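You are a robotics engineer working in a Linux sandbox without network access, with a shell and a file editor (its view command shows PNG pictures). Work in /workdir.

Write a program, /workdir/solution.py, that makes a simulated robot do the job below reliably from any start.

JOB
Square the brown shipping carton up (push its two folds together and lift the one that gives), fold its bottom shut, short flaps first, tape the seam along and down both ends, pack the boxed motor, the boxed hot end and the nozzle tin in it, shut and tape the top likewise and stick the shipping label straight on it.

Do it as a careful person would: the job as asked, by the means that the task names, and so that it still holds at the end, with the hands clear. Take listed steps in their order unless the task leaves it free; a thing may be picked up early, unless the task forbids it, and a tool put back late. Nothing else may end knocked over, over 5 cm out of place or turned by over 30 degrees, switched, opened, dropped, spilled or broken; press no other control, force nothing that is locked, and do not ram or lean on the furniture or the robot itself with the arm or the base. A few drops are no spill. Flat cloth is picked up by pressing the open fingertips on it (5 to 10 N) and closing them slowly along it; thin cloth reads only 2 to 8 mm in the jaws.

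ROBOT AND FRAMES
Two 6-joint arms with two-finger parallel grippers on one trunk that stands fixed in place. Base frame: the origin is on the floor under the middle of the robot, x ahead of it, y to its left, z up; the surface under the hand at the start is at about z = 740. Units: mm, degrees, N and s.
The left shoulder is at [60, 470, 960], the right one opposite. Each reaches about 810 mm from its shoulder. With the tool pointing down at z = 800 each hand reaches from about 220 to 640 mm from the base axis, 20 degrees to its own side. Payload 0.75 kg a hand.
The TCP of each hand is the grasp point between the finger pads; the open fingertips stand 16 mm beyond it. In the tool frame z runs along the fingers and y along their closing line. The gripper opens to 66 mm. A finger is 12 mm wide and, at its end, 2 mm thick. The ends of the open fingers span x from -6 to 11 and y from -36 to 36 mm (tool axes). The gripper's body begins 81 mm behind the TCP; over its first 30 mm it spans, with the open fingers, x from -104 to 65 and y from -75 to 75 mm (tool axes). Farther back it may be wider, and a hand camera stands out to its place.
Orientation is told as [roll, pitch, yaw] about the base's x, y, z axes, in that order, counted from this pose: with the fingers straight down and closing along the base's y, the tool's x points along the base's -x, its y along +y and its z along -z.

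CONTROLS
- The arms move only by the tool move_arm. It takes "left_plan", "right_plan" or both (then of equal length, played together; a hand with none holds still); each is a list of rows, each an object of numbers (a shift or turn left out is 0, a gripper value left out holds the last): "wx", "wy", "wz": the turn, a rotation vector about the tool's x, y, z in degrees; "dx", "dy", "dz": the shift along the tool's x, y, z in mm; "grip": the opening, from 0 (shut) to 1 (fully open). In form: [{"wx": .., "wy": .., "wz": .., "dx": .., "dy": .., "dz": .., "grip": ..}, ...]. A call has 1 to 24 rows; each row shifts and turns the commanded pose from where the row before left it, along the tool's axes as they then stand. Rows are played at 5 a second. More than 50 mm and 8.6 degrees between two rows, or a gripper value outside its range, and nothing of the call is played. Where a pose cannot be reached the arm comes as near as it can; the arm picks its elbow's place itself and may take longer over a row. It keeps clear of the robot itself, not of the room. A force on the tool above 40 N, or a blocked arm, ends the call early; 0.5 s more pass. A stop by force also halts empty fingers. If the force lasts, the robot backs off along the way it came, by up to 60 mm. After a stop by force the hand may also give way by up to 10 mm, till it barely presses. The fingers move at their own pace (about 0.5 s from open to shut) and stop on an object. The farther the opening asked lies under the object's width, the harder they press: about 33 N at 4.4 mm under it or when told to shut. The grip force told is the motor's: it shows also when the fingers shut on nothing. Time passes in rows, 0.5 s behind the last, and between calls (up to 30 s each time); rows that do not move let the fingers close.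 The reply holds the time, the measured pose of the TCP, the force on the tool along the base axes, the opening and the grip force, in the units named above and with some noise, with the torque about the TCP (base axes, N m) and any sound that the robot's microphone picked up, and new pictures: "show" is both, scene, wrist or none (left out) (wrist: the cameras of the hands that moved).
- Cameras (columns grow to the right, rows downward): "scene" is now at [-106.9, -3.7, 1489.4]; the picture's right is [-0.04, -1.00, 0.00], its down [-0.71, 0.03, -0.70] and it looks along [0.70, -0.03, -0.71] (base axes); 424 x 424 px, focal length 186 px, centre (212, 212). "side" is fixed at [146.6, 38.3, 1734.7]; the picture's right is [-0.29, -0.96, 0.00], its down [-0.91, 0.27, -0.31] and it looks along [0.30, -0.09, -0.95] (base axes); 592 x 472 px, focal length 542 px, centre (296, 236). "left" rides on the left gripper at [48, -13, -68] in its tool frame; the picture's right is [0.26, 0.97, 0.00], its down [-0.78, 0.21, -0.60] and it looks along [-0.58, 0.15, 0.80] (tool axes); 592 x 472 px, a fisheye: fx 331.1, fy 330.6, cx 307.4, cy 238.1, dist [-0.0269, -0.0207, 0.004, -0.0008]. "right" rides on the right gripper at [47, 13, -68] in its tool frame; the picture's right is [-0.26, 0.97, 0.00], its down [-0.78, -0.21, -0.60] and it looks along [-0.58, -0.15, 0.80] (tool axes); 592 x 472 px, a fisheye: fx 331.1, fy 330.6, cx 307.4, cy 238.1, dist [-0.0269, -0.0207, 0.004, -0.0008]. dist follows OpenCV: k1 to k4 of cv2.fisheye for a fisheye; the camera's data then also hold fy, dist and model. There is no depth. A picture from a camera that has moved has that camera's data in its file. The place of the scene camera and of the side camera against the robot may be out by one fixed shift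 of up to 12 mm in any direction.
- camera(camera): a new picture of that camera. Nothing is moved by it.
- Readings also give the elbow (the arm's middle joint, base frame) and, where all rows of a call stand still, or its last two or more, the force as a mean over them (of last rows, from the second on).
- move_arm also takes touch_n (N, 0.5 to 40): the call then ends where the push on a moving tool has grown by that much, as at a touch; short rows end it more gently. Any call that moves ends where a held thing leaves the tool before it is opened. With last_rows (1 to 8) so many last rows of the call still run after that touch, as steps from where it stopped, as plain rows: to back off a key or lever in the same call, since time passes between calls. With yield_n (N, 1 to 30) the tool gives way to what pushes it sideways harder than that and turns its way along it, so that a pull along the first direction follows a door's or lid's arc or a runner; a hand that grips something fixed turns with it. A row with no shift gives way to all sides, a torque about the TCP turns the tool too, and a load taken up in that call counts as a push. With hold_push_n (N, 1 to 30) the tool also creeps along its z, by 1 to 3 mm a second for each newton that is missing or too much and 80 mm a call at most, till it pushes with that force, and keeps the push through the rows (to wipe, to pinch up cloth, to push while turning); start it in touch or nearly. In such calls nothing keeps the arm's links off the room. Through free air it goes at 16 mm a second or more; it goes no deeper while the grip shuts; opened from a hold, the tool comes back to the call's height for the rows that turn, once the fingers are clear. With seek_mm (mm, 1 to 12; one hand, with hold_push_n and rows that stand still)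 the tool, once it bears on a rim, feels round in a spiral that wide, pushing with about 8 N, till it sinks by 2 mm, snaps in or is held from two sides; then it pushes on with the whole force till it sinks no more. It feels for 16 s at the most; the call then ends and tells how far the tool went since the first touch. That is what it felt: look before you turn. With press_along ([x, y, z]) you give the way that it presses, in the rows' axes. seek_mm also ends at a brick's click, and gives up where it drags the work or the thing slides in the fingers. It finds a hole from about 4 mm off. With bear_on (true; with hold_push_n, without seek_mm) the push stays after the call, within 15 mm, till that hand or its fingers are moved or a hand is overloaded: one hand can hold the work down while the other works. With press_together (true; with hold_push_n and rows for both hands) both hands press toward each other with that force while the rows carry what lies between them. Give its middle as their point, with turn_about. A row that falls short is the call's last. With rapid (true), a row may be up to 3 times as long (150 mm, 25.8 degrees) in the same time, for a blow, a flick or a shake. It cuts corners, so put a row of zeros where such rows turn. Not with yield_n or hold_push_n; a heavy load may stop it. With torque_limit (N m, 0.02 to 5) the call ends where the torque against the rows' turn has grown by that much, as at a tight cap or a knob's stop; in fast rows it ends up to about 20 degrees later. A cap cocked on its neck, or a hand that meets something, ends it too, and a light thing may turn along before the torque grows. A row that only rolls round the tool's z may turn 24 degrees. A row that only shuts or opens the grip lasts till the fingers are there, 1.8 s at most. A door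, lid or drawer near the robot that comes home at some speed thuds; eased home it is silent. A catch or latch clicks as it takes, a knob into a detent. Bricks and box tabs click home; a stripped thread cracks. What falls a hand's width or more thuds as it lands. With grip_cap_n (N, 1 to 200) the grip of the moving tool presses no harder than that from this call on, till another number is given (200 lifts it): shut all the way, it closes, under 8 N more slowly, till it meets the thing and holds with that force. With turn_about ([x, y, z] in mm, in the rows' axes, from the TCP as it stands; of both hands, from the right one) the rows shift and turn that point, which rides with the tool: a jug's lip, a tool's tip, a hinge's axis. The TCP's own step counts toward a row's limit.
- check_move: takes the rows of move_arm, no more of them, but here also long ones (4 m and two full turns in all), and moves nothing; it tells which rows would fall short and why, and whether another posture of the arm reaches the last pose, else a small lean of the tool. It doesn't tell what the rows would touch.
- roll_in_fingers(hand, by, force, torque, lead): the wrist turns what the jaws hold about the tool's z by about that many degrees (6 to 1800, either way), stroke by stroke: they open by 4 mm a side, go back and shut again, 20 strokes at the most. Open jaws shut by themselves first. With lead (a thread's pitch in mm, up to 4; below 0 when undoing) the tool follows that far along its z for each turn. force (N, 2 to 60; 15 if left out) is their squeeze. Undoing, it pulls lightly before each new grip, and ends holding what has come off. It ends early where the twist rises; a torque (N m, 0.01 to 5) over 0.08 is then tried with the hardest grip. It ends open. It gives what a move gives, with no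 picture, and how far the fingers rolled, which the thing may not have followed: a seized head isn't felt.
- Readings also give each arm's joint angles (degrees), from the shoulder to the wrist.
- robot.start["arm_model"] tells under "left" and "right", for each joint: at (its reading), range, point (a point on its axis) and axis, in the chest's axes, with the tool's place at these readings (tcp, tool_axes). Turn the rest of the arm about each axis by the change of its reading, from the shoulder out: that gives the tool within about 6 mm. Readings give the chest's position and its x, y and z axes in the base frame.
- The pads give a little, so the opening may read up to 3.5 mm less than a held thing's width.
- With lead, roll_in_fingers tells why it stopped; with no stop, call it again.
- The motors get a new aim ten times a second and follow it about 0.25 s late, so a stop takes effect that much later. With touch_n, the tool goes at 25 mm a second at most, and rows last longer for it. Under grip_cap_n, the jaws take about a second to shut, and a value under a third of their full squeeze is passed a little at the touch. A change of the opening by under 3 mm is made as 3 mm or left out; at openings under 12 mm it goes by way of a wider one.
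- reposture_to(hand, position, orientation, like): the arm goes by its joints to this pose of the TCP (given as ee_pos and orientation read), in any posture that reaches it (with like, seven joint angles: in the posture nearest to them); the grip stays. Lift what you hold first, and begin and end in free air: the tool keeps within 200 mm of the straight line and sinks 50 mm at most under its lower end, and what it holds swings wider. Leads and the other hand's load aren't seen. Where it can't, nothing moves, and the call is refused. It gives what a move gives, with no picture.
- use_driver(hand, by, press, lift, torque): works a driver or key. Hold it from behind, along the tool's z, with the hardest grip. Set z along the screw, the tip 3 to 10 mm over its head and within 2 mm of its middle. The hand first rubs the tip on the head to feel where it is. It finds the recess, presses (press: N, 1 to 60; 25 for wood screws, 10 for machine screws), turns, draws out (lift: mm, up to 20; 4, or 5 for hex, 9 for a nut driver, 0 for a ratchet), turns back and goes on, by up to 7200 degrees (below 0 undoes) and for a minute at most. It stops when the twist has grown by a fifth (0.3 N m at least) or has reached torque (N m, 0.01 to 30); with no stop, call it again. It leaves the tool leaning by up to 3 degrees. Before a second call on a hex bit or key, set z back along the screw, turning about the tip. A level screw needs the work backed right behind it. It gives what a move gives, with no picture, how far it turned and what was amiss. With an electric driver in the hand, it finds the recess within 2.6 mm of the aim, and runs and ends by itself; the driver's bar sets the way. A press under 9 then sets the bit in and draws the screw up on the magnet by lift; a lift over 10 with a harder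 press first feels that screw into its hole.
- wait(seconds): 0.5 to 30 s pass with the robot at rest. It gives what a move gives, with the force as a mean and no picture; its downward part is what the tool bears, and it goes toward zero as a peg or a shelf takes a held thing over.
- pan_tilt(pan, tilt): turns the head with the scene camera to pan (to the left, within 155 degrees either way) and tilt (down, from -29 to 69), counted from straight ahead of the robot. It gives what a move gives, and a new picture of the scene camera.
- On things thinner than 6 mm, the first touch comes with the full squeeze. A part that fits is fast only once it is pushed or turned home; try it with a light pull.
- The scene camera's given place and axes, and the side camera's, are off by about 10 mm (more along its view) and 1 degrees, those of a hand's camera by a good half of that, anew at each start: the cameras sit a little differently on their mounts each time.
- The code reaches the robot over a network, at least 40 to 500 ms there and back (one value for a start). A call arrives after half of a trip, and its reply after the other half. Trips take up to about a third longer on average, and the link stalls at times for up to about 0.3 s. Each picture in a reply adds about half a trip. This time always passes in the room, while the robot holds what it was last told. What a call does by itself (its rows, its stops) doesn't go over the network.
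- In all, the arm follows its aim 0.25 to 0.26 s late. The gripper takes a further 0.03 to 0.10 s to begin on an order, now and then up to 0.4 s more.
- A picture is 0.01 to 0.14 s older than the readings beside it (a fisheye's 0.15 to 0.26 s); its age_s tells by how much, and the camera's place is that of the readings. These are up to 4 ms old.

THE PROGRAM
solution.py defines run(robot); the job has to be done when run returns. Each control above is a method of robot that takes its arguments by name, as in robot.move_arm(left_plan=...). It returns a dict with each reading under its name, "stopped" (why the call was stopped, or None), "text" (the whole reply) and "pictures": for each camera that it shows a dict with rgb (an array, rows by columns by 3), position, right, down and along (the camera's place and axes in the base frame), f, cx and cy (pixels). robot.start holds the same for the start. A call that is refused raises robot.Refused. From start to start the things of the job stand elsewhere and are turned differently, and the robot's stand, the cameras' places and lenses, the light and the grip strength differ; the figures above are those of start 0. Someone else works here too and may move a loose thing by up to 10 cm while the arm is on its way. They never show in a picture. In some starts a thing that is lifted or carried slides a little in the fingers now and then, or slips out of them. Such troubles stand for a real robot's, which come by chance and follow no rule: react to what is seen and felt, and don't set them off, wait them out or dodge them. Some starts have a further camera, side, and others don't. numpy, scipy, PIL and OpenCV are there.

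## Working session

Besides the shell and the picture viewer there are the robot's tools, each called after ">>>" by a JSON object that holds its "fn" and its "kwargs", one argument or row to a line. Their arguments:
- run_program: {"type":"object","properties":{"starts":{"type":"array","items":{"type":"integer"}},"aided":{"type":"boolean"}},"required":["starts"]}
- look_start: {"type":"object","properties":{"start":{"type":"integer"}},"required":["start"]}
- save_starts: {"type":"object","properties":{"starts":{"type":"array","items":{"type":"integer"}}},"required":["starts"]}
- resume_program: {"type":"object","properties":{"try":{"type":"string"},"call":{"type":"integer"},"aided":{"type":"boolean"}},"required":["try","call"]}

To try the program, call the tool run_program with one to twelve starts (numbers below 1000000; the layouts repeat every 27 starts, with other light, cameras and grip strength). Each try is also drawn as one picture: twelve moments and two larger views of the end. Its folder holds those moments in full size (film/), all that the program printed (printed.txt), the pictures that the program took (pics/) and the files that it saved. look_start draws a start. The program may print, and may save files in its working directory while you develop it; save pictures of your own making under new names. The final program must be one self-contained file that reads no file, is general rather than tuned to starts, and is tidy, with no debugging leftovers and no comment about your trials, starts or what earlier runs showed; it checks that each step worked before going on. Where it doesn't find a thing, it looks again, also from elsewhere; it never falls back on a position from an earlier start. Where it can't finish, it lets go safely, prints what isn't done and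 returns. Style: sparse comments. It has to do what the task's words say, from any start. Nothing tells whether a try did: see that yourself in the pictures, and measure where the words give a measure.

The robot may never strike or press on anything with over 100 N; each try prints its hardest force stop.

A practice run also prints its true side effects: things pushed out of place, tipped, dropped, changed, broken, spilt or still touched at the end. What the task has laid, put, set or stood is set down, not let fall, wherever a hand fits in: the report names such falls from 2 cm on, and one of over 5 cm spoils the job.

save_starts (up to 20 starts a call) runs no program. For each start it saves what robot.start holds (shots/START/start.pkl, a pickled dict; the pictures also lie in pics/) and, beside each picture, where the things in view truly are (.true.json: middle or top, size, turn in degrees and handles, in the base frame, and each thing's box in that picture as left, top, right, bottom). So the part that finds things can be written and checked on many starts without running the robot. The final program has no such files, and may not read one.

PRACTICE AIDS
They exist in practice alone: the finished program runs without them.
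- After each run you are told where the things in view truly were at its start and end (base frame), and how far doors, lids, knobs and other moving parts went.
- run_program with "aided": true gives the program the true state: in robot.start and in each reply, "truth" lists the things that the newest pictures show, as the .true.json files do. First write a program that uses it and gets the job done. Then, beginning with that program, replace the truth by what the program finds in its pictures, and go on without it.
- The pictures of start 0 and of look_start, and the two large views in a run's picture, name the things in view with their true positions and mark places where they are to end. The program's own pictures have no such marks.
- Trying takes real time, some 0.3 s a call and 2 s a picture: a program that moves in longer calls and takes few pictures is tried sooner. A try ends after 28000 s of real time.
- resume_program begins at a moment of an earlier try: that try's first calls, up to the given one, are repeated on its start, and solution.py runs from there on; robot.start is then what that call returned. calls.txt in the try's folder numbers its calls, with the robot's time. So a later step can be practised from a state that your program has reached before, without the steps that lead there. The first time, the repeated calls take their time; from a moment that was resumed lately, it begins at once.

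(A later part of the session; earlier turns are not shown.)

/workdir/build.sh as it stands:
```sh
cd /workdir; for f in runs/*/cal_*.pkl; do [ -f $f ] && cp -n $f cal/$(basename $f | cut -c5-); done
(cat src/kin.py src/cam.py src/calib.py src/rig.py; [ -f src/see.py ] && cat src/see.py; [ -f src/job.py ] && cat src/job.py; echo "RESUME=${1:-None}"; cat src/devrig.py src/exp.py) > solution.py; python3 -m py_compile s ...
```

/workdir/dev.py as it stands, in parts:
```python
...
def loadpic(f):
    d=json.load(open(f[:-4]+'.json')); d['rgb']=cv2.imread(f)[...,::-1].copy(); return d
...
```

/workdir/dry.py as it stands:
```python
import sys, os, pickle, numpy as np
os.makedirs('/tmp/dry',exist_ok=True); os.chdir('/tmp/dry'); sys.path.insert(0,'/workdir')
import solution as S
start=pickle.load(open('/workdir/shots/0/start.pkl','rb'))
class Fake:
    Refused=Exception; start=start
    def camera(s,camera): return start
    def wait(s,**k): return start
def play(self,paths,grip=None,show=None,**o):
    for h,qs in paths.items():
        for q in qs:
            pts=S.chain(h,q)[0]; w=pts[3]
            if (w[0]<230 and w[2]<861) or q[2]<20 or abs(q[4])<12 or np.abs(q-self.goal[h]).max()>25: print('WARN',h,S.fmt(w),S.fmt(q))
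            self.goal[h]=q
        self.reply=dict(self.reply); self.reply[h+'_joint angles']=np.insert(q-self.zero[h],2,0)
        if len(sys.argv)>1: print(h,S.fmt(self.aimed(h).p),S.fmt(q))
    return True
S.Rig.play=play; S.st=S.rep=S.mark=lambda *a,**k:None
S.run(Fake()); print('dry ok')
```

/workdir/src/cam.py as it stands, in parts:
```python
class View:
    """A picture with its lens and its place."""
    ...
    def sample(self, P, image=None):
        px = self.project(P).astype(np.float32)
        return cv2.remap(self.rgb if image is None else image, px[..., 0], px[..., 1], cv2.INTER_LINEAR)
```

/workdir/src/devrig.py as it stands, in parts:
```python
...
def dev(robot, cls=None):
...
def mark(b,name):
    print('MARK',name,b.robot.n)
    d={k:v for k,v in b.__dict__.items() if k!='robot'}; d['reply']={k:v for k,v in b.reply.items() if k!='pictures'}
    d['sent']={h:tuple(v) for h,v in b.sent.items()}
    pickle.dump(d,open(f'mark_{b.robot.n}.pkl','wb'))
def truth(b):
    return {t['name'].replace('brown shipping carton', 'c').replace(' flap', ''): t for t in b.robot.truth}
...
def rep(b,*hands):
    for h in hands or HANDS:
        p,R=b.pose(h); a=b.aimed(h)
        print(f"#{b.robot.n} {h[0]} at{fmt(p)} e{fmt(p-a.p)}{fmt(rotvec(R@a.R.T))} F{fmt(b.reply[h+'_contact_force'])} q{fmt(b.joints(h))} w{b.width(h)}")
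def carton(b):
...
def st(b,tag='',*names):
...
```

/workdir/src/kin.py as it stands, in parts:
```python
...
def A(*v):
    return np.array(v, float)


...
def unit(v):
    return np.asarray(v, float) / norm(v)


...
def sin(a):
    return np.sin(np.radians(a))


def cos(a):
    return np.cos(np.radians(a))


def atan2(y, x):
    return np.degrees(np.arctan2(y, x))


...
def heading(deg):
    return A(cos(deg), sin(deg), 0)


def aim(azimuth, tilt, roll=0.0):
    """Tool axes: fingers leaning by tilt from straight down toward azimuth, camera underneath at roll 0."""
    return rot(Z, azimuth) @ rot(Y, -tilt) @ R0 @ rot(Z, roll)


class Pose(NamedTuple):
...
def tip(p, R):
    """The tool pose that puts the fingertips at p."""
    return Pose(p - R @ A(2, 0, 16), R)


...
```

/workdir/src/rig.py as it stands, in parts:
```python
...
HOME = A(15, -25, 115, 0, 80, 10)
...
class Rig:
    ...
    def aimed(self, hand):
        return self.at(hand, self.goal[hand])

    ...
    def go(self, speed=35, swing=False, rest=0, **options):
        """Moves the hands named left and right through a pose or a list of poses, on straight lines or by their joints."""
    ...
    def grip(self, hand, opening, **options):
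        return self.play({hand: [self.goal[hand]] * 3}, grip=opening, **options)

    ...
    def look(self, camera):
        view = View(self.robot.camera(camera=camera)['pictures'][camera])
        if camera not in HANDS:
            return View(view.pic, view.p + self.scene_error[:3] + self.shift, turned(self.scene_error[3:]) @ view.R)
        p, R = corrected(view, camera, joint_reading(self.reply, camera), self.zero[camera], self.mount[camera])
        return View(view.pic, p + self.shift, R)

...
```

>>> {"fn": "resume_program", "kwargs": {
  "try": "045_start0",
  "call": 28,
  "aided": true
}}

```text
start 0: the program ran to its end; ended at 75 s after 22 calls; force stops 1, the hardest at 40 N; side effects: carton back bottom is still touched; picture: runs/047_start0/film.png
truly, at the start (base frame, mm): brown shipping carton middle [442.0, 99.0, 742.0], turned -83.0 degrees; boxed motor middle [524.0, 314.0, 775.0], turned -95.0 degrees; brown shipping carton inside top [398.0, 94.0, 818.0], turned -83.0 degrees; boxed hot end middle [433.0, 330.0, 769.0], turned -104.0 degrees; nozzle tin middle [344.0, 342.0, 766.0], turned -100.0 degrees; shipping label middle [396.0, -428.0, 829.0], turned -93.0 degrees; brown shipping carton back bottom flap middle [373.0, -61.0, 751.0], turned to 0.0 degrees (shut 90.0, open 0.0); brown shipping carton back wall middle [461.0, -50.0, 751.0], turned to 178.0 degrees (shut 90.0, open 0.0); brown shipping carton front bottom flap middle [354.0, 88.0, 742.0], turned to 0.0 degrees (shut 90.0, open 0.0); brown shipping carton left bottom flap middle [354.0, 123.0, 748.0], turned to 0.0 degrees (shut 90.0, open 0.0); brown shipping carton back top flap middle [550.0, -38.0, 751.0], turned to 0.0 degrees (shut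 90.0, open 0.0); red tape gun middle [466.0, -283.0, 783.0], turned -1.0 degrees; order board middle [435.0, 330.0, 747.0], turned -100.0 degrees; brown shipping carton left wall middle [438.0, 134.0, 748.0], turned to 2.0 degrees (shut 90.0, open 0.0); brown shipping carton front top flap middle [531.0, 110.0, 742.0], turned to 0.0 degrees (shut 90.0, open 0.0); brown shipping carton left top flap middle [522.0, 145.0, 748.0], turned to 0.0 degrees (shut 90.0, open 0.0)
truly, at the end (base frame, mm): brown shipping carton middle [310.0, -2.0, 875.0], turned -96.0 degrees; boxed motor middle [524.0, 314.0, 775.0], turned -95.0 degrees; brown shipping carton inside top [385.0, -15.0, 921.0], turned -96.0 degrees; boxed hot end middle [433.0, 330.0, 769.0], turned -104.0 degrees; nozzle tin middle [344.0, 342.0, 766.0], turned -100.0 degrees; shipping label middle [396.0, -428.0, 829.0], turned -93.0 degrees; brown shipping carton back bottom flap middle [455.0, -52.0, 965.0], turned to -1.0 degrees (shut 90.0, open 0.0); brown shipping carton right bottom flap middle [368.0, -142.0, 951.0], turned to -1.3 degrees (shut 90.0, open 0.0); brown shipping carton back wall middle [458.0, -45.0, 876.0], turned to 100.0 degrees (shut 90.0, open 0.0); brown shipping carton right wall middle [372.0, -134.0, 866.0], turned to 80.0 degrees (shut 90.0, open 0.0); brown shipping carton front bottom flap middle [308.0, -10.0, 963.0], turned to 1.3 degrees (shut 90.0, open 0.0); order board middle [435.0, 330.0, 747.0], turned -100.0 degrees; brown shipping carton left bottom flap middle [393.0, 80.0, 970.0], turned to 0.3 degrees (shut 90.0, open 0.0); brown shipping carton left wall middle [396.0, 87.0, 885.0], turned to 80.0 degrees (shut 90.0, open 0.0); brown shipping carton back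 top flap middle [461.0, -38.0, 788.0], turned to -0.3 degrees (shut 90.0, open 0.0); brown shipping carton left top flap middle [399.0, 94.0, 800.0], turned to -0.7 degrees (shut 90.0, open 0.0)
truly, parts that move: brown shipping carton back bottom flap turns from 90 (shut) to 0 (open) degrees: 0 at the start, -12.1 to 5.8 on the way, -1 at the end; brown shipping carton back wall turns from 90 (shut) to 0 (open) degrees: 178 at the start, 49.5 to 178 on the way, 100 at the end; brown shipping carton front bottom flap turns from 90 (shut) to 0 (open) degrees: 0 at the start, -4.2 to 3.1 on the way, 1.3 at the end; brown shipping carton left bottom flap turns from 90 (shut) to 0 (open) degrees: 0 at the start, 0 to 1.4 on the way, 0.3 at the end; brown shipping carton back top flap turns from 90 (shut) to 0 (open) degrees: 0 at the start, -0.3 to 0 on the way, -0.3 at the end; brown shipping carton left wall turns from 90 (shut) to 0 (open) degrees: 2 at the start, 2 to 130.5 on the way, 80 at the end; brown shipping carton front top flap turns from 90 (shut) to 0 (open) degrees: 0 at the start, 0 to 1.6 on the way, 1.3 at the end; brown shipping carton left top flap turns from 90 (shut) to 0 (open) degrees: 0 at the start, -0.7 to 0 on the way, -0.7 at the end
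 T  bb=-6 a=2 c[550 18 764] l-89/0 hz-0.15
#32 l at[434 219 755] e[-1 1 -1][0 -0 0] F[-3 3 5] q[44 33 125 -122 29 -117] w0.0
#32 r at[433 -87 793] e[-1 0 -0][-0 -0 0] F[-4 -6 5] q[64 49 103 -112 62 63] w2.6
STOP 33 stopped in row 5 (right hand): the force on the tool passed its limit at 40 N (t
 T 20 bb=-4 a=2 c[556 20 768] l-90/2 hz-0.14
 T 40 bb=3 a=22 c[564 -0 796] l-92/1 hz-0.14
 T 60 bb=6 fb=2 rb=-2 a=54 c[564 -22 817] l-93/-3 hz-0.09
 T 80 bb=4 fb=3 a=78 c[562 -48 826] l-93/-3 hz-0.05
 T 100 bb=4 fb=3 ft=2 a=102 c[560 -74 827] l-93/-3 hz-0.03
 T 110 bb=4 a=109 c[567 -90 826] l-94/-5 hz-0.03
#38 l at[447 34 756] e[6 14 0][-1 1 3] F[-6 11 3] q[54 45 93 -91 18 -159] w0.0
#38 r at[444 -89 897] e[13 -14 14][3 -2 -3] F[-1 -11 7] q[65 45 95 -104 80 54] w2.6
MARK free 40
 T 125 bb=3 a=108 c[556 -40 816] l-92/0 hz0.02
 T 140 bb=2 fb=2 a=130 c[553 -32 802] l-92/0 hz0.03
#42 r at[428 -6 855] e[-3 5 16][0 -2 0] F[-4 -7 8] q[71 60 73 -101 80 45] w2.6
 T 120  a=112 c[555 -58 814] l-92/0 hz-0.00
 T 100  a=82 c[554 -43 822] l-92/1 hz-0.03
 T 80  a=82 c[554 -44 822] l-92/1 hz-0.03
MARK bent 45
 T up  a=82 c[542 -48 914] l-92/0 hz-0.04
 T hang bb=-2 a=81 c[352 -26 914] l-96/-5 hz-1.00
 T stand  a=80 c[384 -24 876] l-96/-5 hz-1.00
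#50 l at[391 293 907] e[-3 4 3][-0 -0 1] F[3 -3 -2] q[42 -4 138 -76 27 -166] w0.0
#50 r at[450 -81 997] e[-0 -1 9][1 -1 0] F[-6 -6 0] q[45 46 30 0 103 -40] w2.3
MARK stand 50
```

```bash
cd /workdir && cp src/exp.py src/exp_stand.py
cat > src/exp.py <<'EOF'
def run(robot):
    b=dev(robot)
    b.go(right=b.aimed('right')-12*Z,speed=6); b.look('scene'); st(b); rep(b,'right'); mark(b,'down')
    try: c,l,w,h,a=carton(b); T=truth(b); H=A(*T['c left wall']['centre'])
    except Exception: l=heading(-96); H=A(396,87,0)
    l[2]=0; l=unit(l); w=np.cross(Z,l); H[2]=916; az=atan2(l[1],l[0])
    def at(f,r=55,off=35): return tip(H+off*w+r*(Z*cos(f)+l*sin(f))-7*(l*cos(f)-Z*sin(f)),aim(az+20,50-f/4,0))
    b.go(left=at(-30)+20*Z,swing=True); b.go(left=at(-10))
    for f in (10,30,50,70,90,110,130):
        b.go(left=[at(f-10),at(f)],speed=8); st(b,f); rep(b,'left')
    b.look('scene')
    for f in (100,70,40,0):
        b.go(left=[at(f+15),at(f)],speed=10); st(b,f)
    b.look('scene'); b.robot.wait(seconds=10); st(b); mark(b,'leftflap')
EOF
sh build.sh "('047_start0',50)"; python3 dry.py 1 | tail -14
```

```text
left [431 129 990] [28 10 108 72 41 -97]
left [430 111 980] [32 12 104 62 39 -86]
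left [428 91 984] [35 14 98 49 39 -72]
left [426 71 980] [39 17 92 38 42 -59]
left [425 54 971] [42 21 86 29 45 -50]
left [424 41 956] [44 25 80 22 49 -43]
left [424 34 938] [45 29 76 17 53 -38]
left [424 34 919] [46 32 72 13 57 -35]
left [425 40 902] [47 35 69 10 61 -33]
left [424 33 929] [46 30 74 15 55 -36]
left [424 41 956] [44 25 80 22 49 -43]
left [426 62 976] [40 19 89 33 43 -54]
left [429 101 983] [34 13 101 55 39 -79]
dry ok
```

>>> {"fn": "resume_program", "kwargs": {
  "try": "047_start0",
  "call": 50,
  "aided": true
}}

```text
start 0: the program ran to its end; ended at 113 s after 19 calls; force stops 1, the hardest at 40 N; side effects: carton back bottom is still touched; picture: runs/048_start0/film.png
truly, at the start (base frame, mm): brown shipping carton middle [442.0, 99.0, 742.0], turned -83.0 degrees; boxed motor middle [524.0, 314.0, 775.0], turned -95.0 degrees; brown shipping carton inside top [398.0, 94.0, 818.0], turned -83.0 degrees; boxed hot end middle [433.0, 330.0, 769.0], turned -104.0 degrees; nozzle tin middle [344.0, 342.0, 766.0], turned -100.0 degrees; shipping label middle [396.0, -428.0, 829.0], turned -93.0 degrees; brown shipping carton back bottom flap middle [373.0, -61.0, 751.0], turned to 0.0 degrees (shut 90.0, open 0.0); brown shipping carton back wall middle [461.0, -50.0, 751.0], turned to 178.0 degrees (shut 90.0, open 0.0); brown shipping carton front bottom flap middle [354.0, 88.0, 742.0], turned to 0.0 degrees (shut 90.0, open 0.0); brown shipping carton left bottom flap middle [354.0, 123.0, 748.0], turned to 0.0 degrees (shut 90.0, open 0.0); brown shipping carton back top flap middle [550.0, -38.0, 751.0], turned to 0.0 degrees (shut 90.0, open 0.0); red tape gun middle [466.0, -283.0, 783.0], turned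 -1.0 degrees; order board middle [435.0, 330.0, 747.0], turned -100.0 degrees; brown shipping carton left wall middle [438.0, 134.0, 748.0], turned to 2.0 degrees (shut 90.0, open 0.0); brown shipping carton front top flap middle [531.0, 110.0, 742.0], turned to 0.0 degrees (shut 90.0, open 0.0); brown shipping carton left top flap middle [522.0, 145.0, 748.0], turned to 0.0 degrees (shut 90.0, open 0.0)
truly, at the end (base frame, mm): brown shipping carton middle [305.0, -26.0, 866.0], turned -96.0 degrees; boxed motor middle [524.0, 314.0, 775.0], turned -95.0 degrees; brown shipping carton inside top [382.0, -35.0, 911.0], turned -96.0 degrees; boxed hot end middle [433.0, 330.0, 769.0], turned -104.0 degrees; nozzle tin middle [344.0, 342.0, 766.0], turned -100.0 degrees; shipping label middle [396.0, -428.0, 829.0], turned -93.0 degrees; brown shipping carton back bottom flap middle [456.0, -56.0, 955.0], turned to 0.6 degrees (shut 90.0, open 0.0); brown shipping carton left bottom flap middle [393.0, 69.0, 951.0], turned to 1.5 degrees (shut 90.0, open 0.0); brown shipping carton right bottom flap middle [368.0, -153.0, 951.0], turned to -1.3 degrees (shut 90.0, open 0.0); brown shipping carton back wall middle [456.0, -56.0, 866.0], turned to 94.9 degrees (shut 90.0, open 0.0); brown shipping carton left wall middle [394.0, 70.0, 866.0], turned to 85.1 degrees (shut 90.0, open 0.0); brown shipping carton front bottom flap middle [306.0, -26.0, 955.0], turned to 0.6 degrees (shut 90.0, open 0.0); brown shipping carton right wall middle [368.0, -152.0, 866.0], turned to 85.1 degrees (shut 90.0, open 0.0); brown shipping carton left top flap middle [394.0, 71.0, 782.0], turned to -0.7 degrees (shut 90.0, open 0.0); brown shipping carton back top flap middle [456.0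, -56.0, 778.0], turned to -0.1 degrees (shut 90.0, open 0.0); brown shipping carton right top flap middle [368.0, -152.0, 782.0], turned to 0.7 degrees (shut 90.0, open 0.0)
truly, parts that move: brown shipping carton back bottom flap turns from 90 (shut) to 0 (open) degrees: 0 at the start, -12.1 to 5.8 on the way, 0.6 at the end; brown shipping carton back wall turns from 90 (shut) to 0 (open) degrees: 178 at the start, 49.5 to 178 on the way, 94.9 at the end; brown shipping carton front bottom flap turns from 90 (shut) to 0 (open) degrees: 0 at the start, -4.2 to 3.1 on the way, 0.6 at the end; brown shipping carton left bottom flap turns from 90 (shut) to 0 (open) degrees: 0 at the start, 0 to 13.4 on the way, 1.5 at the end; brown shipping carton back top flap turns from 90 (shut) to 0 (open) degrees: 0 at the start, -0.3 to 1.1 on the way, -0.1 at the end; brown shipping carton left wall turns from 90 (shut) to 0 (open) degrees: 2 at the start, 2 to 130.5 on the way, 85.1 at the end; brown shipping carton front top flap turns from 90 (shut) to 0 (open) degrees: 0 at the start, -0.2 to 1.6 on the way, 0.9 at the end; brown shipping carton left top flap turns from 90 (shut) to 0 (open) degrees: 0 at the start, -0.7 to 0 on the way, -0.7 at the end
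 T   a=78 c[384 -20 876] l-96/-5 hz-1.00
#52 r at[450 -81 996] e[-0 -1 20][2 -2 1] F[11 10 14] q[45 43 35 0 99 -41] w2.3
MARK down 52
 T 10  a=78 c[384 -20 876] l-95/-5 hz-1.00
#56 l at[424 99 989] e[-2 5 6][-0 -0 1] F[-8 4 -1] q[35 12 100 50 39 -72] w0.0
 T 30 lb=5 a=78 c[384 -20 876] l-95/-5 hz-1.00
#57 l at[431 84 988] e[5 10 7][-0 -1 2] F[-7 7 0] q[38 15 94 38 41 -59] w0.0
 T 50 lb=10 a=80 c[382 -28 875] l-95/-5 hz-1.00
#58 l at[438 74 978] e[14 17 8][-0 -1 3] F[-6 11 -0] q[39 18 88 29 44 -50] w0.0
 T 70 lb=13 a=92 c[384 -57 867] l-96/0 hz-1.00
#59 l at[435 60 963] e[12 16 7][-0 -1 2] F[-8 12 0] q[42 22 83 22 48 -43] w0.0
 T 90 lb=4 a=100 c[393 -74 867] l-98/0 hz-1.00
#60 l at[436 53 944] e[13 16 6][-0 -1 3] F[-9 14 -2] q[43 27 78 17 52 -37] w0.0
 T 110 lb=2 a=110 c[392 -84 867] l-98/0 hz-1.00
#61 l at[432 48 927] e[9 11 7][0 -1 1] F[-8 13 1] q[45 30 74 12 56 -35] w0.0
 T 130 lb=2 a=110 c[392 -84 867] l-99/0 hz-1.00
#62 l at[433 47 926] e[9 4 24][-2 -2 1] F[-5 9 13] q[46 32 71 9 60 -32] w0.0
 T 100  a=110 c[392 -84 867] l-98/0 hz-1.00
 T 70  a=118 c[390 -84 867] l-98/0 hz-1.00
 T 40 lb=3 a=96 c[382 -58 867] l-97/0 hz-1.00
 T 0  a=85 c[381 -41 867] l-96/0 hz-1.00
 T   a=85 c[380 -41 866] l-96/0 hz-1.00
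MARK leftflap 69
```

```bash
cd /workdir
cat > src/exp.py <<'EOF'
def run(robot):
    b=dev(robot)
    l=heading(-96); H=A(394,70,916)
    w=np.cross(Z,l); az=atan2(l[1],l[0])
    def at(f,r=60,off=55): return tip(H+off*w+r*(Z*cos(f)+l*sin(f))-3*(l*cos(f)-Z*sin(f)),aim(az+35,50-f/6,0))
    b.go(left=at(-20))
    for f in (10,30,50,70,90,110,130):
        b.go(left=[at(f-10),at(f)],speed=8); st(b,f); rep(b,'left')
    b.look('scene')
    for f in (100,70,40,0):
        b.go(left=[at(f+15),at(f)],speed=10); st(b,f)
    b.look('scene'); b.robot.wait(seconds=10); st(b); mark(b,'leftflap')
EOF
sh build.sh "('048_start0',69)"; python3 dry.py | tail -14
```

```text
dry ok
```

>>> {"fn": "resume_program", "kwargs": {
  "try": "048_start0",
  "call": 69,
  "aided": true
}}

```text
start 0: the program ran to its end; ended at 143 s after 15 calls; force stops 1, the hardest at 40 N; side effects: carton back bottom is still touched; picture: runs/049_start0/film.png
truly, at the start (base frame, mm): brown shipping carton middle [442.0, 99.0, 742.0], turned -83.0 degrees; boxed motor middle [524.0, 314.0, 775.0], turned -95.0 degrees; brown shipping carton inside top [398.0, 94.0, 818.0], turned -83.0 degrees; boxed hot end middle [433.0, 330.0, 769.0], turned -104.0 degrees; nozzle tin middle [344.0, 342.0, 766.0], turned -100.0 degrees; shipping label middle [396.0, -428.0, 829.0], turned -93.0 degrees; brown shipping carton back bottom flap middle [373.0, -61.0, 751.0], turned to 0.0 degrees (shut 90.0, open 0.0); brown shipping carton back wall middle [461.0, -50.0, 751.0], turned to 178.0 degrees (shut 90.0, open 0.0); brown shipping carton front bottom flap middle [354.0, 88.0, 742.0], turned to 0.0 degrees (shut 90.0, open 0.0); brown shipping carton left bottom flap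 middle [354.0, 123.0, 748.0], turned to 0.0 degrees (shut 90.0, open 0.0); brown shipping carton back top flap middle [550.0, -38.0, 751.0], turned to 0.0 degrees (shut 90.0, open 0.0); red tape gun middle [466.0, -283.0, 783.0], turned -1.0 degrees; order board middle [435.0, 330.0, 747.0], turned -100.0 degrees; brown shipping carton left wall middle [438.0, 134.0, 748.0], turned to 2.0 degrees (shut 90.0, open 0.0); brown shipping carton front top flap middle [531.0, 110.0, 742.0], turned to 0.0 degrees (shut 90.0, open 0.0); brown shipping carton left top flap middle [522.0, 145.0, 748.0], turned to 0.0 degrees (shut 90.0, open 0.0)
truly, at the end (base frame, mm): brown shipping carton middle [331.0, -29.0, 866.0], turned -100.0 degrees; boxed motor middle [524.0, 314.0, 775.0], turned -95.0 degrees; brown shipping carton inside top [407.0, -42.0, 911.0], turned -100.0 degrees; boxed hot end middle [433.0, 330.0, 769.0], turned -104.0 degrees; nozzle tin middle [344.0, 342.0, 766.0], turned -100.0 degrees; shipping label middle [396.0, -428.0, 829.0], turned -93.0 degrees; brown shipping carton back bottom flap middle [476.0, -79.0, 955.0], turned to 0.5 degrees (shut 90.0, open 0.0); brown shipping carton left bottom flap middle [421.0, 48.0, 950.0], turned to 13.7 degrees (shut 90.0, open 0.0); brown shipping carton right bottom flap middle [384.0, -165.0, 951.0], turned to -1.3 degrees (shut 90.0, open 0.0); brown shipping carton back wall middle [477.0, -79.0, 866.0], turned to 99.2 degrees (shut 90.0, open 0.0); brown shipping carton left wall middle [424.0, 56.0, 866.0], turned to 80.8 degrees (shut 90.0, open 0.0); brown shipping carton front bottom flap middle [330.0, -29.0, 955.0], turned to -1.5 degrees (shut 90.0, open 0.0); brown shipping carton right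 wall middle [384.0, -164.0, 866.0], turned to 80.8 degrees (shut 90.0, open 0.0); brown shipping carton left top flap middle [424.0, 57.0, 782.0], turned to -0.7 degrees (shut 90.0, open 0.0); brown shipping carton back top flap middle [475.0, -79.0, 778.0], turned to 2.1 degrees (shut 90.0, open 0.0); brown shipping carton right top flap middle [384.0, -164.0, 782.0], turned to 0.7 degrees (shut 90.0, open 0.0)
truly, parts that move: brown shipping carton back bottom flap turns from 90 (shut) to 0 (open) degrees: 0 at the start, -0.8 to 2.7 on the way, 0.5 at the end; brown shipping carton back wall turns from 90 (shut) to 0 (open) degrees: 178 at the start, 62.5 to 178 on the way, 99.2 at the end; brown shipping carton front bottom flap turns from 90 (shut) to 0 (open) degrees: 0 at the start, -2.1 to 1.3 on the way, -1.5 at the end; brown shipping carton left bottom flap turns from 90 (shut) to 0 (open) degrees: 0 at the start, 0 to 30.5 on the way, 13.7 at the end; brown shipping carton back top flap turns from 90 (shut) to 0 (open) degrees: 0 at the start, -0.3 to 7.3 on the way, 2.1 at the end; brown shipping carton left wall turns from 90 (shut) to 0 (open) degrees: 2 at the start, 2 to 117.5 on the way, 80.8 at the end; brown shipping carton front top flap turns from 90 (shut) to 0 (open) degrees: 0 at the start, -0.2 to 0.9 on the way, 0.9 at the end; brown shipping carton left top flap turns from 90 (shut) to 0 (open) degrees: 0 at the start, -0.7 to 0 on the way, -0.7 at the end
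 T 10 lb=4 a=85 c[381 -41 866] l-96/0 hz-1.00
#71 l at[445 73 993] e[2 7 6][-0 -1 1] F[-6 7 -2] q[41 13 98 34 25 -44] w0.0
 T 30 lb=14 a=85 c[381 -41 866] l-96/0 hz-1.00
#72 l at[449 59 990] e[8 14 8][-0 -1 2] F[-6 10 -0] q[43 16 92 24 29 -34] w0.0
 T 50 lb=25 a=83 c[382 -40 866] l-96/0 hz-1.00
#73 l at[453 44 982] e[13 15 12][-0 -1 2] F[-7 12 2] q[44 20 86 18 33 -27] w0.0
 T 70 bt=2 fb=-2 lb=30 a=82 c[387 -44 867] l-97/0 hz-1.00
#74 l at[459 35 975] e[20 18 21][-2 -2 3] F[-6 14 6] q[45 23 82 14 35 -22] w0.0
 T 90 bt=3 fb=-2 lb=29 a=82 c[394 -50 868] l-98/0 hz-1.00
#75 l at[467 30 975] e[28 19 42][-4 -3 4] F[-7 18 15] q[45 25 79 12 37 -19] w0.0
 T 110 bt=7 fb=-2 lb=28 a=81 c[401 -50 868] l-100/-1 hz-1.00
#76 l at[470 29 974] e[31 16 61][-6 -5 5] F[-12 23 22] q[45 26 77 10 39 -17] w0.0
STOP 77 stopped in row 4 (left hand): the force on the tool passed its limit at 40 N (th
 T 130 bb=2 bt=5 lb=23 a=81 c[403 -50 870] l-101/-1 hz-1.00
#77 l at[476 35 975] e[0 0 0][0 0 0] F[2 1 0] q[44 26 76 9 40 -17] w0.0
 T 100 bb=3 bt=6 fb=-2 lb=27 a=82 c[402 -58 869] l-99/0 hz-1.00
 T 70 bt=5 fb=-2 lb=30 a=82 c[398 -60 866] l-97/0 hz-1.00
 T 40 bt=4 lb=23 a=82 c[400 -58 866] l-98/0 hz-1.00
 T 0 bt=3 lb=14 a=81 c[404 -54 866] l-100/0 hz-1.00
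 T  bt=2 lb=14 a=81 c[404 -54 866] l-100/0 hz-1.00
MARK leftflap 84
```

```bash
cd /workdir
sed -i 's/aim(az+35,50-f\/6,0)/aim(az+25,42-f\/6,180)/; s/off=55/off=48/; s/b.go(left=at(-20))/b.go(left=b.aimed("left")+A(0,100,60)); b.go(left=at(-20)+A(0,80,60),swing=True); b.go(left=at(-20))/' src/exp.py; sh build.sh "('048_start0',69)"; python3 dry.py 1| tail -14
```

```text
left [440 180 1041] [25 3 100 42 50 114]
left [440 100 981] [35 14 98 43 37 116]
left [437 69 987] [40 18 88 30 42 132]
left [435 48 981] [43 21 82 24 45 139]
left [434 31 969] [45 25 77 19 48 145]
left [433 19 952] [46 29 73 16 51 148]
left [433 14 932] [47 33 70 13 53 151]
left [433 16 912] [47 35 68 11 55 152]
left [434 24 894] [47 37 68 10 57 152]
left [433 14 922] [47 34 69 12 54 151]
left [433 19 952] [46 29 73 16 51 148]
left [434 39 976] [44 23 80 21 47 142]
left [438 80 987] [38 16 92 34 40 127]
dry ok
```

>>> {"fn": "resume_program", "kwargs": {
  "try": "048_start0",
  "call": 69,
  "aided": true
}}

```text
start 0: the program ran to its end; ended at 149 s after 18 calls; force stops 0; side effects: carton back bottom is still touched; picture: runs/050_start0/film.png
truly, at the start (base frame, mm): brown shipping carton middle [442.0, 99.0, 742.0], turned -83.0 degrees; boxed motor middle [524.0, 314.0, 775.0], turned -95.0 degrees; brown shipping carton inside top [398.0, 94.0, 818.0], turned -83.0 degrees; boxed hot end middle [433.0, 330.0, 769.0], turned -104.0 degrees; nozzle tin middle [344.0, 342.0, 766.0], turned -100.0 degrees; shipping label middle [396.0, -428.0, 829.0], turned -93.0 degrees; brown shipping carton back bottom flap middle [373.0, -61.0, 751.0], turned to 0.0 degrees (shut 90.0, open 0.0); brown shipping carton back wall middle [461.0, -50.0, 751.0], turned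 to 178.0 degrees (shut 90.0, open 0.0); brown shipping carton front bottom flap middle [354.0, 88.0, 742.0], turned to 0.0 degrees (shut 90.0, open 0.0); brown shipping carton left bottom flap middle [354.0, 123.0, 748.0], turned to 0.0 degrees (shut 90.0, open 0.0); brown shipping carton back top flap middle [550.0, -38.0, 751.0], turned to 0.0 degrees (shut 90.0, open 0.0); red tape gun middle [466.0, -283.0, 783.0], turned -1.0 degrees; order board middle [435.0, 330.0, 747.0], turned -100.0 degrees; brown shipping carton left wall middle [438.0, 134.0, 748.0], turned to 2.0 degrees (shut 90.0, open 0.0); brown shipping carton front top flap middle [531.0, 110.0, 742.0], turned to 0.0 degrees (shut 90.0, open 0.0); brown shipping carton left top flap middle [522.0, 145.0, 748.0], turned to 0.0 degrees (shut 90.0, open 0.0)
truly, at the end (base frame, mm): brown shipping carton middle [304.0, -30.0, 866.0], turned -97.0 degrees; boxed motor middle [524.0, 314.0, 775.0], turned -95.0 degrees; brown shipping carton inside top [380.0, -40.0, 911.0], turned -97.0 degrees; boxed hot end middle [433.0, 330.0, 769.0], turned -104.0 degrees; nozzle tin middle [344.0, 342.0, 766.0], turned -100.0 degrees; shipping label middle [396.0, -428.0, 829.0], turned -93.0 degrees; brown shipping carton back bottom flap middle [456.0, -56.0, 955.0], turned to 0.0 degrees (shut 90.0, open 0.0); brown shipping carton left bottom flap middle [389.0, 38.0, 936.0], turned to 53.0 degrees (shut 90.0, open 0.0); brown shipping carton right bottom flap middle [366.0, -155.0, 951.0], turned to -1.3 degrees (shut 90.0, open 0.0); brown shipping carton back wall middle [456.0, -56.0, 866.0], turned to 92.6 degrees (shut 90.0, open 0.0); brown shipping carton left wall middle [394.0, 68.0, 866.0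], turned to 87.4 degrees (shut 90.0, open 0.0); brown shipping carton front bottom flap middle [303.0, -30.0, 955.0], turned to -1.5 degrees (shut 90.0, open 0.0); brown shipping carton right wall middle [366.0, -154.0, 866.0], turned to 87.4 degrees (shut 90.0, open 0.0); brown shipping carton left top flap middle [394.0, 68.0, 782.0], turned to -0.7 degrees (shut 90.0, open 0.0); brown shipping carton back top flap middle [456.0, -56.0, 778.0], turned to 0.0 degrees (shut 90.0, open 0.0); brown shipping carton right top flap middle [366.0, -154.0, 782.0], turned to 0.7 degrees (shut 90.0, open 0.0)
truly, parts that move: brown shipping carton back bottom flap turns from 90 (shut) to 0 (open) degrees: 0 at the start, -1 to 0.6 on the way, 0 at the end; brown shipping carton back wall turns from 90 (shut) to 0 (open) degrees: 178 at the start, 92.6 to 178 on the way, 92.6 at the end; brown shipping carton front bottom flap turns from 90 (shut) to 0 (open) degrees: 0 at the start, -4.5 to 0.6 on the way, -1.5 at the end; brown shipping carton left bottom flap turns from 90 (shut) to 0 (open) degrees: 0 at the start, 0 to 100.7 on the way, 53 at the end; brown shipping carton back top flap turns from 90 (shut) to 0 (open) degrees: 0 at the start, -0.5 to 0 on the way, 0 at the end; brown shipping carton left wall turns from 90 (shut) to 0 (open) degrees: 2 at the start, 2 to 87.4 on the way, 87.4 at the end; brown shipping carton front top flap turns from 90 (shut) to 0 (open) degrees: 0 at the start, 0 to 1 on the way, 0.7 at the end; brown shipping carton left top flap turns from 90 (shut) to 0 (open) degrees: 0 at the start, -0.7 to 0 on the way, -0.7 at the end
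 T 10 lb=6 a=83 c[382 -38 866] l-96/0 hz-1.00
#74 l at[439 76 993] e[2 7 7][-0 -1 1] F[-8 8 -1] q[39 16 90 30 41 132] w0.0
 T 30 lb=16 a=83 c[381 -38 866] l-96/0 hz-1.00
#75 l at[445 62 988] e[10 14 7][-0 -1 2] F[-7 10 -1] q[41 20 84 24 45 140] w0.0
 T 50 lb=32 a=83 c[381 -38 866] l-96/0 hz-1.00
#76 l at[445 45 980] e[11 14 10][-1 -1 2] F[-7 11 1] q[43 24 78 19 48 145] w0.0
 T 70 fb=-4 lb=50 a=84 c[381 -40 866] l-96/0 hz-1.00
#77 l at[442 28 966] e[9 8 14][-1 -1 2] F[-6 10 2] q[45 27 74 15 50 149] w0.0
 T 90 fb=-4 lb=62 a=85 c[380 -42 866] l-97/0 hz-1.00
#78 l at[442 19 956] e[10 5 23][-2 -2 2] F[-6 9 9] q[46 30 70 13 52 151] w0.0
 T 110 lb=88 a=87 c[380 -44 866] l-97/0 hz-1.00
#79 l at[437 15 931] e[3 -1 19][-2 -2 1] F[-4 4 6] q[47 33 69 11 54 152] w0.0
 T 130 lb=101 a=87 c[380 -43 866] l-97/0 hz-1.00
#80 l at[435 18 921] e[1 -6 26][-2 -2 0] F[-7 6 11] q[48 34 68 9 56 153] w0.0
 T 100 lb=93 a=87 c[380 -43 866] l-97/0 hz-1.00
 T 70 lb=64 a=87 c[380 -43 866] l-97/0 hz-1.00
 T 40 lb=53 a=87 c[380 -43 866] l-97/0 hz-1.00
 T 0 lb=53 a=87 c[380 -43 866] l-97/0 hz-1.00
 T  lb=53 a=87 c[380 -43 866] l-97/0 hz-1.00
MARK leftflap 87
```

```bash
cd /workdir
ls v pics | head -60; cat dev.py
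```

```text
pics:

v:
E0.npy
E1.npy
E2.npy
O.pkl
S.pkl
a.jpg
a.png
b.png
ba0.pkl
ba1.pkl
ba2.pkl
cal_023_start0.pkl
cal_023_start1.pkl
cal_023_start5032.pkl
m_023_start0.pkl
m_023_start1.pkl
m_023_start5032.pkl
import json, glob, pickle, os, sys
exec(open('/workdir/src/kin.py').read()); exec(open('/workdir/src/cam.py').read())
np.set_printoptions(precision=1,suppress=True,linewidth=160)
def loadpic(f):
    d=json.load(open(f[:-4]+'.json')); d['rgb']=cv2.imread(f)[...,::-1].copy(); return d
def top(v,x0,x1,y0,y1,z,s=1.0,grid=50):
    xs=np.arange(x1,x0,-1/s); ys=np.arange(y1,y0,-1/s)
    P=np.stack([*np.meshgrid(xs,ys,indexing='ij'),np.full((len(xs),len(ys)),z)],-1)
    im=v.sample(P)[...,::-1].copy()
    if grid:
        for x in range(int(np.ceil(x0/grid))*grid,int(x1),grid):
            cv2.putText(im,str(x),(0,int((x1-x)*s)),0,.4,(255,255,0),1)
            for y in range(int(np.ceil(y0/grid))*grid,int(y1),grid):
                cv2.drawMarker(im,(int((y1-y)*s),int((x1-x)*s)),(255,255,0),0,5,1)
                cv2.putText(im,str(y),(int((y1-y)*s),10),0,.4,(255,255,0),1)
    return im
def true_of(i):
    T={}
    for f in glob.glob(f'/workdir/shots/{i}/pics/*.true.json'):
        for t in json.load(open(f))['things']: T[t['name'].replace('brown shipping carton', 'c').replace(' flap', '')]=t
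    return T
```

```bash
cd /workdir && cat > t14.py <<'EOF'
from dev import *
v=View(loadpic('runs/042_start0/pics/024_left.png')); v2=View(loadpic('runs/042_start0/pics/035_right.png'))
o,a=A(690,-280,700),unit(A(92,0,133))
ims=[]
for vv in (v,v2):
    P=o+np.arange(460,20,-.6)[:,None,None]*a+np.arange(480,60,-.6)[:,None]*Y
    ims.append(vv.sample(P)[...,::-1])
cv2.imwrite('v/a.jpg',np.hstack(ims))
EOF
python3 t14.py
```

```text
(no output)
```

View /workdir/v/a.jpg

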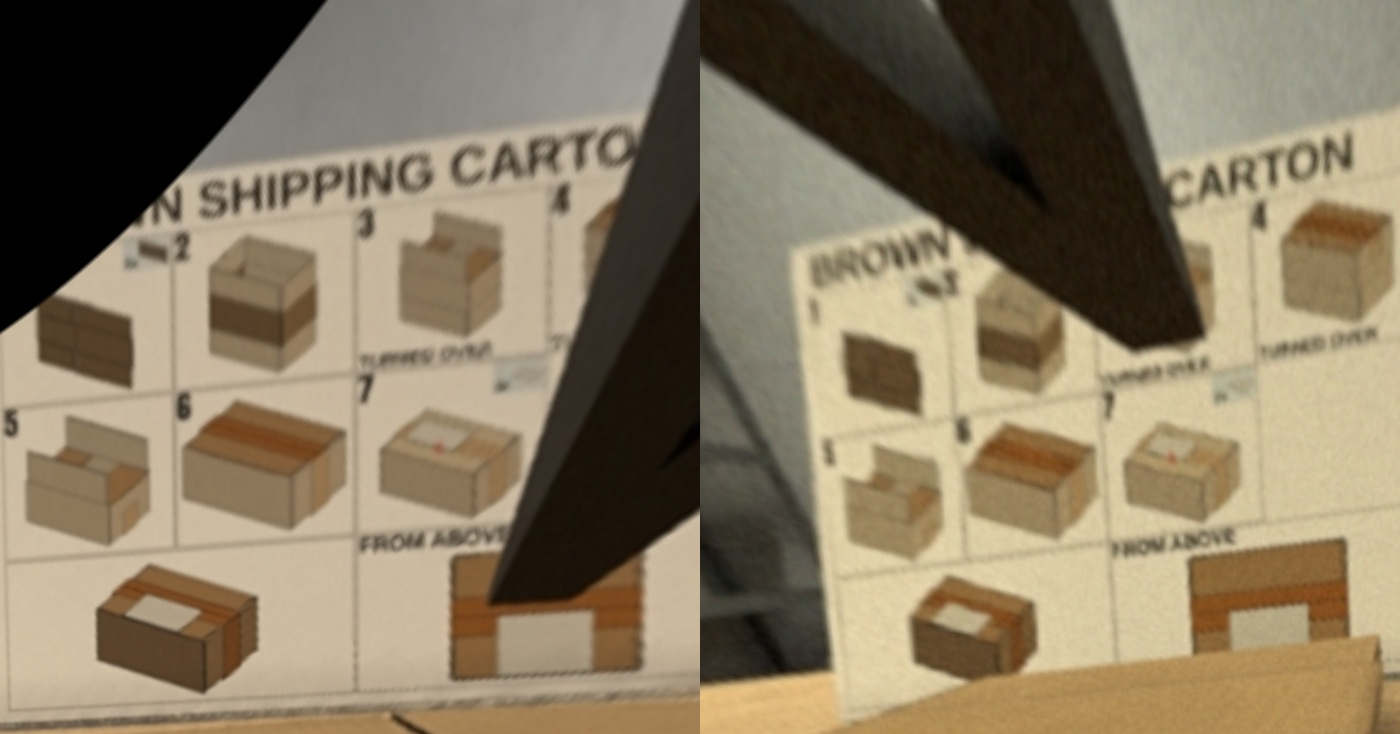

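```bash
cd /workdir && cat > src/exp.py <<'EOF'
def run(robot):
    b=dev(robot)
    az=-97; l=heading(az); w=np.cross(Z,l); c=A(380,-43,916)
    b.grip('right',0.4); b.go(right=b.aimed('right')+A(0,-10,40))
    def edge(H,n,f,R,dz,r=71): return Pose(H+r*(Z*cos(f)+n*sin(f))+dz*Z-R@A(14,0,-6),R)
    H=c+110*l
    def rr(f,dz): return edge(H,-l,f,aim(az+180-15,60-max(f-30,0)*0.5),dz)
    b.go(right=rr(0,40),left=b.at('left',HOME),swing=True); b.go(right=rr(0,5)); b.go(right=rr(0,-14),speed=8); b.look('scene'); st(b); rep(b,'right')
    for f in (20,40,60,80,100,120):
        b.go(right=[rr(f-10,-14),rr(f,-14)],speed=8); st(b,f); rep(b,'right')
    b.go(right=[rr(90,10),rr(50,30)]); st(b)
    def poke(k,z,r=35): return tip(c+k*(110-r)*l+z*Z,aim(az+180*(k>0)-30*k,20,180))
    b.go(right=poke(1,70),left=poke(-1,70),swing=True,grip=0.4); mark(b,'both')
    for z,r in ((10,35),(-20,35),(-40,32),(-60,28),(-70,24)):
        b.go(right=poke(1,z,r),left=poke(-1,z,r),speed=10); st(b,z); rep(b,'right')
    b.go(right=poke(1,90),left=poke(-1,90)); b.look('scene'); st(b); mark(b,'short')
EOF
sh build.sh "('050_start0',87)"; python3 dry.py 1| tail -34
```

```text
right [450 -80 976] [45 46 34 0 101 -40]
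right [450 -90 1016] [44 49 20 0 111 -41]
left [313 402 1055] [15 -25 115 0 80 10]
right [371 -141 1036] [34 -7 121 72 30 -87]
right [371 -141 1001] [34 -3 125 84 29 -101]
right [371 -141 982] [34 -1 126 91 29 -110]
right [374 -117 978] [38 2 123 94 26 -110]
right [377 -95 964] [41 6 118 80 22 -95]
right [379 -78 943] [44 11 110 46 23 -60]
right [381 -69 917] [47 16 102 24 30 -39]
right [381 -69 890] [48 22 96 13 39 -28]
right [380 -77 864] [49 27 90 6 49 -23]
right [378 -86 999] [43 4 110 47 26 -60]Traceback (most recent call last):
  File "/workdir/dry.py", line 19, in <module>
    S.run(Fake()); print('dry ok')
    ~~~~~^^^^^^^^
  File "/workdir/solution.py", line 529, in run
    b.go(right=poke(1,70),left=poke(-1,70),swing=True,grip=0.4); mark(b,'both')
    ~~~~^^^^^^^^^^^^^^^^^^^^^^^^^^^^^^^^^^^^^^^^^^^^^^^^^^^^^^^
  File "/workdir/solution.py", line 370, in go
    legs = {h: self.leg(h, paths[h][-1], pose, swing) for h, pose in zip(routes, poses)}
               ~~~~~~~~^^^^^^^^^^^^^^^^^^^^^^^^^^^^^^
  File "/workdir/solution.py", line 390, in leg
    q1 = reach(pose)
  File "/workdir/solution.py", line 386, in reach
    raise Trouble(f'the {hand} hand cannot reach {target.p.round()}')
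solution.Trouble: the right hand cannot reach [ 366. -123. 1000.]
```

```bash
cd /workdir && sed -i 's/(k>0)-30\*k,20,180/(k>0),20,180/' src/exp.py; sh build.sh "('050_start0',87)"; python3 dry.py 1| tail -4
```

```text
right [369 -136 860] [42 19 105 20 42 125]
left [390 39 1020] [47 29 57 15 81 129]
right [370 -125 1020] [43 10 86 14 69 136]
dry ok
```

>>> {"fn": "resume_program", "kwargs": {
  "try": "050_start0",
  "call": 87,
  "aided": true
}}

```text
start 0: the program ran to its end; ended at 188 s after 22 calls; force stops 3, the hardest at 41 N; side effects: none; picture: runs/051_start0/film.png
truly, at the start (base frame, mm): brown shipping carton middle [442.0, 99.0, 742.0], turned -83.0 degrees; boxed motor middle [524.0, 314.0, 775.0], turned -95.0 degrees; brown shipping carton inside top [398.0, 94.0, 818.0], turned -83.0 degrees; boxed hot end middle [433.0, 330.0, 769.0], turned -104.0 degrees; nozzle tin middle [344.0, 342.0, 766.0], turned -100.0 degrees; shipping label middle [396.0, -428.0, 829.0], turned -93.0 degrees; brown shipping carton back bottom flap middle [373.0, -61.0, 751.0], turned to 0.0 degrees (shut 90.0, open 0.0); brown shipping carton back wall middle [461.0, -50.0, 751.0], turned to 178.0 degrees (shut 90.0, open 0.0); brown shipping carton front bottom flap middle [354.0, 88.0, 742.0], turned to 0.0 degrees (shut 90.0, open 0.0); brown shipping carton left bottom flap middle [354.0, 123.0, 748.0], turned to 0.0 degrees (shut 90.0, open 0.0); brown shipping carton back top flap middle [550.0, -38.0, 751.0], turned to 0.0 degrees (shut 90.0, open 0.0); red tape gun middle [466.0, -283.0, 783.0], turned -1.0 degrees; order board middle [435.0, 330.0, 747.0], turned -100.0 degrees; brown shipping carton left wall middle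 [438.0, 134.0, 748.0], turned to 2.0 degrees (shut 90.0, open 0.0); brown shipping carton front top flap middle [531.0, 110.0, 742.0], turned to 0.0 degrees (shut 90.0, open 0.0); brown shipping carton left top flap middle [522.0, 145.0, 748.0], turned to 0.0 degrees (shut 90.0, open 0.0)
truly, at the end (base frame, mm): brown shipping carton middle [321.0, -37.0, 866.0], turned -103.0 degrees; boxed motor middle [524.0, 314.0, 775.0], turned -95.0 degrees; brown shipping carton inside top [396.0, -54.0, 911.0], turned -103.0 degrees; boxed hot end middle [433.0, 330.0, 769.0], turned -104.0 degrees; nozzle tin middle [344.0, 342.0, 766.0], turned -100.0 degrees; shipping label middle [396.0, -428.0, 829.0], turned -93.0 degrees; brown shipping carton right bottom flap middle [379.0, -135.0, 935.0], turned to 55.0 degrees (shut 90.0, open 0.0); brown shipping carton left bottom flap middle [412.0, 21.0, 933.0], turned to 58.3 degrees (shut 90.0, open 0.0); brown shipping carton front bottom flap middle [321.0, -37.0, 955.0], turned to -0.7 degrees (shut 90.0, open 0.0); brown shipping carton back bottom flap middle [469.0, -76.0, 955.0], turned to 0.9 degrees (shut 90.0, open 0.0); brown shipping carton right wall middle [371.0, -166.0, 866.0], turned to 87.5 degrees (shut 90.0, open 0.0); brown shipping carton left wall middle [420.0, 52.0, 866.0], turned to 87.5 degrees (shut 90.0, open 0.0); brown shipping carton back wall middle [470.0, -76.0, 866.0], turned to 92.5 degrees (shut 90.0, open 0.0); brown shipping carton right top flap middle [371.0, -165.0, 781.0], turned to 0.7 degrees (shut 90.0, open 0.0); brown shipping carton left top flap middle [420.0, 53.0, 781.0], turned to -0.7 degrees (shut 90.0, open 0.0); brown shipping carton front top flap middle [318.0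, -36.0, 778.0], turned to -4.9 degrees (shut 90.0, open 0.0)
truly, parts that move: brown shipping carton back bottom flap turns from 90 (shut) to 0 (open) degrees: 0 at the start, -3.4 to 2.6 on the way, 0.9 at the end; brown shipping carton back wall turns from 90 (shut) to 0 (open) degrees: 178 at the start, 92.5 to 178 on the way, 92.5 at the end; brown shipping carton front bottom flap turns from 90 (shut) to 0 (open) degrees: 0 at the start, -9.8 to 0.6 on the way, -0.7 at the end; brown shipping carton left bottom flap turns from 90 (shut) to 0 (open) degrees: 0 at the start, 0 to 102.7 on the way, 58.3 at the end; brown shipping carton back top flap turns from 90 (shut) to 0 (open) degrees: 0 at the start, -0.5 to 16.5 on the way, 16.5 at the end; brown shipping carton left wall turns from 90 (shut) to 0 (open) degrees: 2 at the start, 2 to 87.5 on the way, 87.5 at the end; brown shipping carton front top flap turns from 90 (shut) to 0 (open) degrees: 0 at the start, -4.9 to 1.2 on the way, -4.9 at the end; brown shipping carton left top flap turns from 90 (shut) to 0 (open) degrees: 0 at the start, -0.7 to 0 on the way, -0.7 at the end
 T  lb=53 a=87 c[382 -43 866] l-97/0 hz-1.00
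#93 r at[372 -141 998] e[1 -0 16][2 -2 0] F[-0 1 12] q[34 -3 126 92 29 -111] w26.1
 T 20 lb=53 rb=18 a=87 c[382 -43 866] l-97/0 hz-1.00
#94 r at[376 -117 994] e[1 -1 16][2 -2 0] F[-4 -6 8] q[37 1 123 95 27 -112] w26.4
 T 40 lb=53 rb=39 a=86 c[378 -44 867] l-96/-1 hz-1.00
#95 r at[378 -95 981] e[1 0 17][2 -2 0] F[-3 -2 7] q[41 4 118 82 22 -98] w26.4
 T 60 lb=53 rb=64 a=87 c[378 -48 869] l-96/-2 hz-1.00
#96 r at[381 -78 956] e[1 0 13][1 -2 0] F[-4 -3 4] q[44 9 110 47 23 -63] w26.4
 T 80 bb=-3 bt=2 lb=53 rb=71 a=86 c[382 -46 866] l-97/0 hz-1.00
#97 r at[387 -69 944] e[6 0 26][3 -2 -1] F[-7 -11 15] q[46 14 102 25 30 -39] w26.1
 T 100 bb=-3 bt=4 ft=-3 lb=53 rb=74 a=87 c[385 -42 866] l-99/0 hz-1.00
#98 r at[389 -64 939] e[9 5 49][5 -4 -0] F[-10 -18 30] q[48 17 95 14 39 -29] w26.1
STOP 99 stopped in row 3 (right hand): the force on the tool passed its limit at 40 N (t
 T 120 bt=2 lb=53 rb=70 a=87 c[386 -44 866] l-100/0 hz-1.00
#99 r at[392 -63 937] e[0 0 0][0 0 0] F[6 7 2] q[48 18 93 13 41 -29] w26.4
 T  lb=53 rb=40 a=87 c[380 -53 866] l-103/0 hz-1.00
MARK both 102
 T 10 lb=62 rb=66 a=87 c[380 -53 866] l-103/0 hz-1.00
#103 r at[370 -124 950] e[0 0 10][1 -1 0] F[1 3 7] q[42 12 97 16 55 132] w26.4
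 T -20 lb=101 rb=90 a=87 c[381 -53 866] l-103/0 hz-1.00
#104 r at[373 -122 930] e[3 2 19][2 -2 0] F[-2 -2 18] q[42 14 99 18 50 129] w26.7
 T -40 bt=8 fb=-4 lb=103 rb=93 a=87 c[390 -55 866] l-103/0 hz-1.00
#105 r at[384 -122 928] e[14 5 37][4 -5 1] F[0 -1 31] q[42 14 101 18 46 127] w26.7
STOP 106 stopped in row 3 (left hand): the force on the tool passed its limit at 40 N (th
 T -60 bb=3 bt=16 fb=-10 lb=102 rb=97 a=87 c[400 -58 864] l-103/0 hz-1.00
#106 r at[391 -124 924] e[0 0 0][0 0 0] F[2 0 4] q[41 14 102 19 42 123] w26.7
STOP 107 stopped in row 7 (right hand): the force on the tool passed its limit at 41 N (t
 T -70 bt=16 fb=-9 lb=99 rb=98 a=87 c[401 -58 864] l-103/0 hz-1.00
#107 r at[394 -123 923] e[0 0 0][0 0 0] F[2 1 5] q[41 14 103 19 40 122] w26.4
 T  ft=-5 lb=58 rb=55 a=88 c[396 -56 866] l-103/0 hz-1.00
MARK short 109
```

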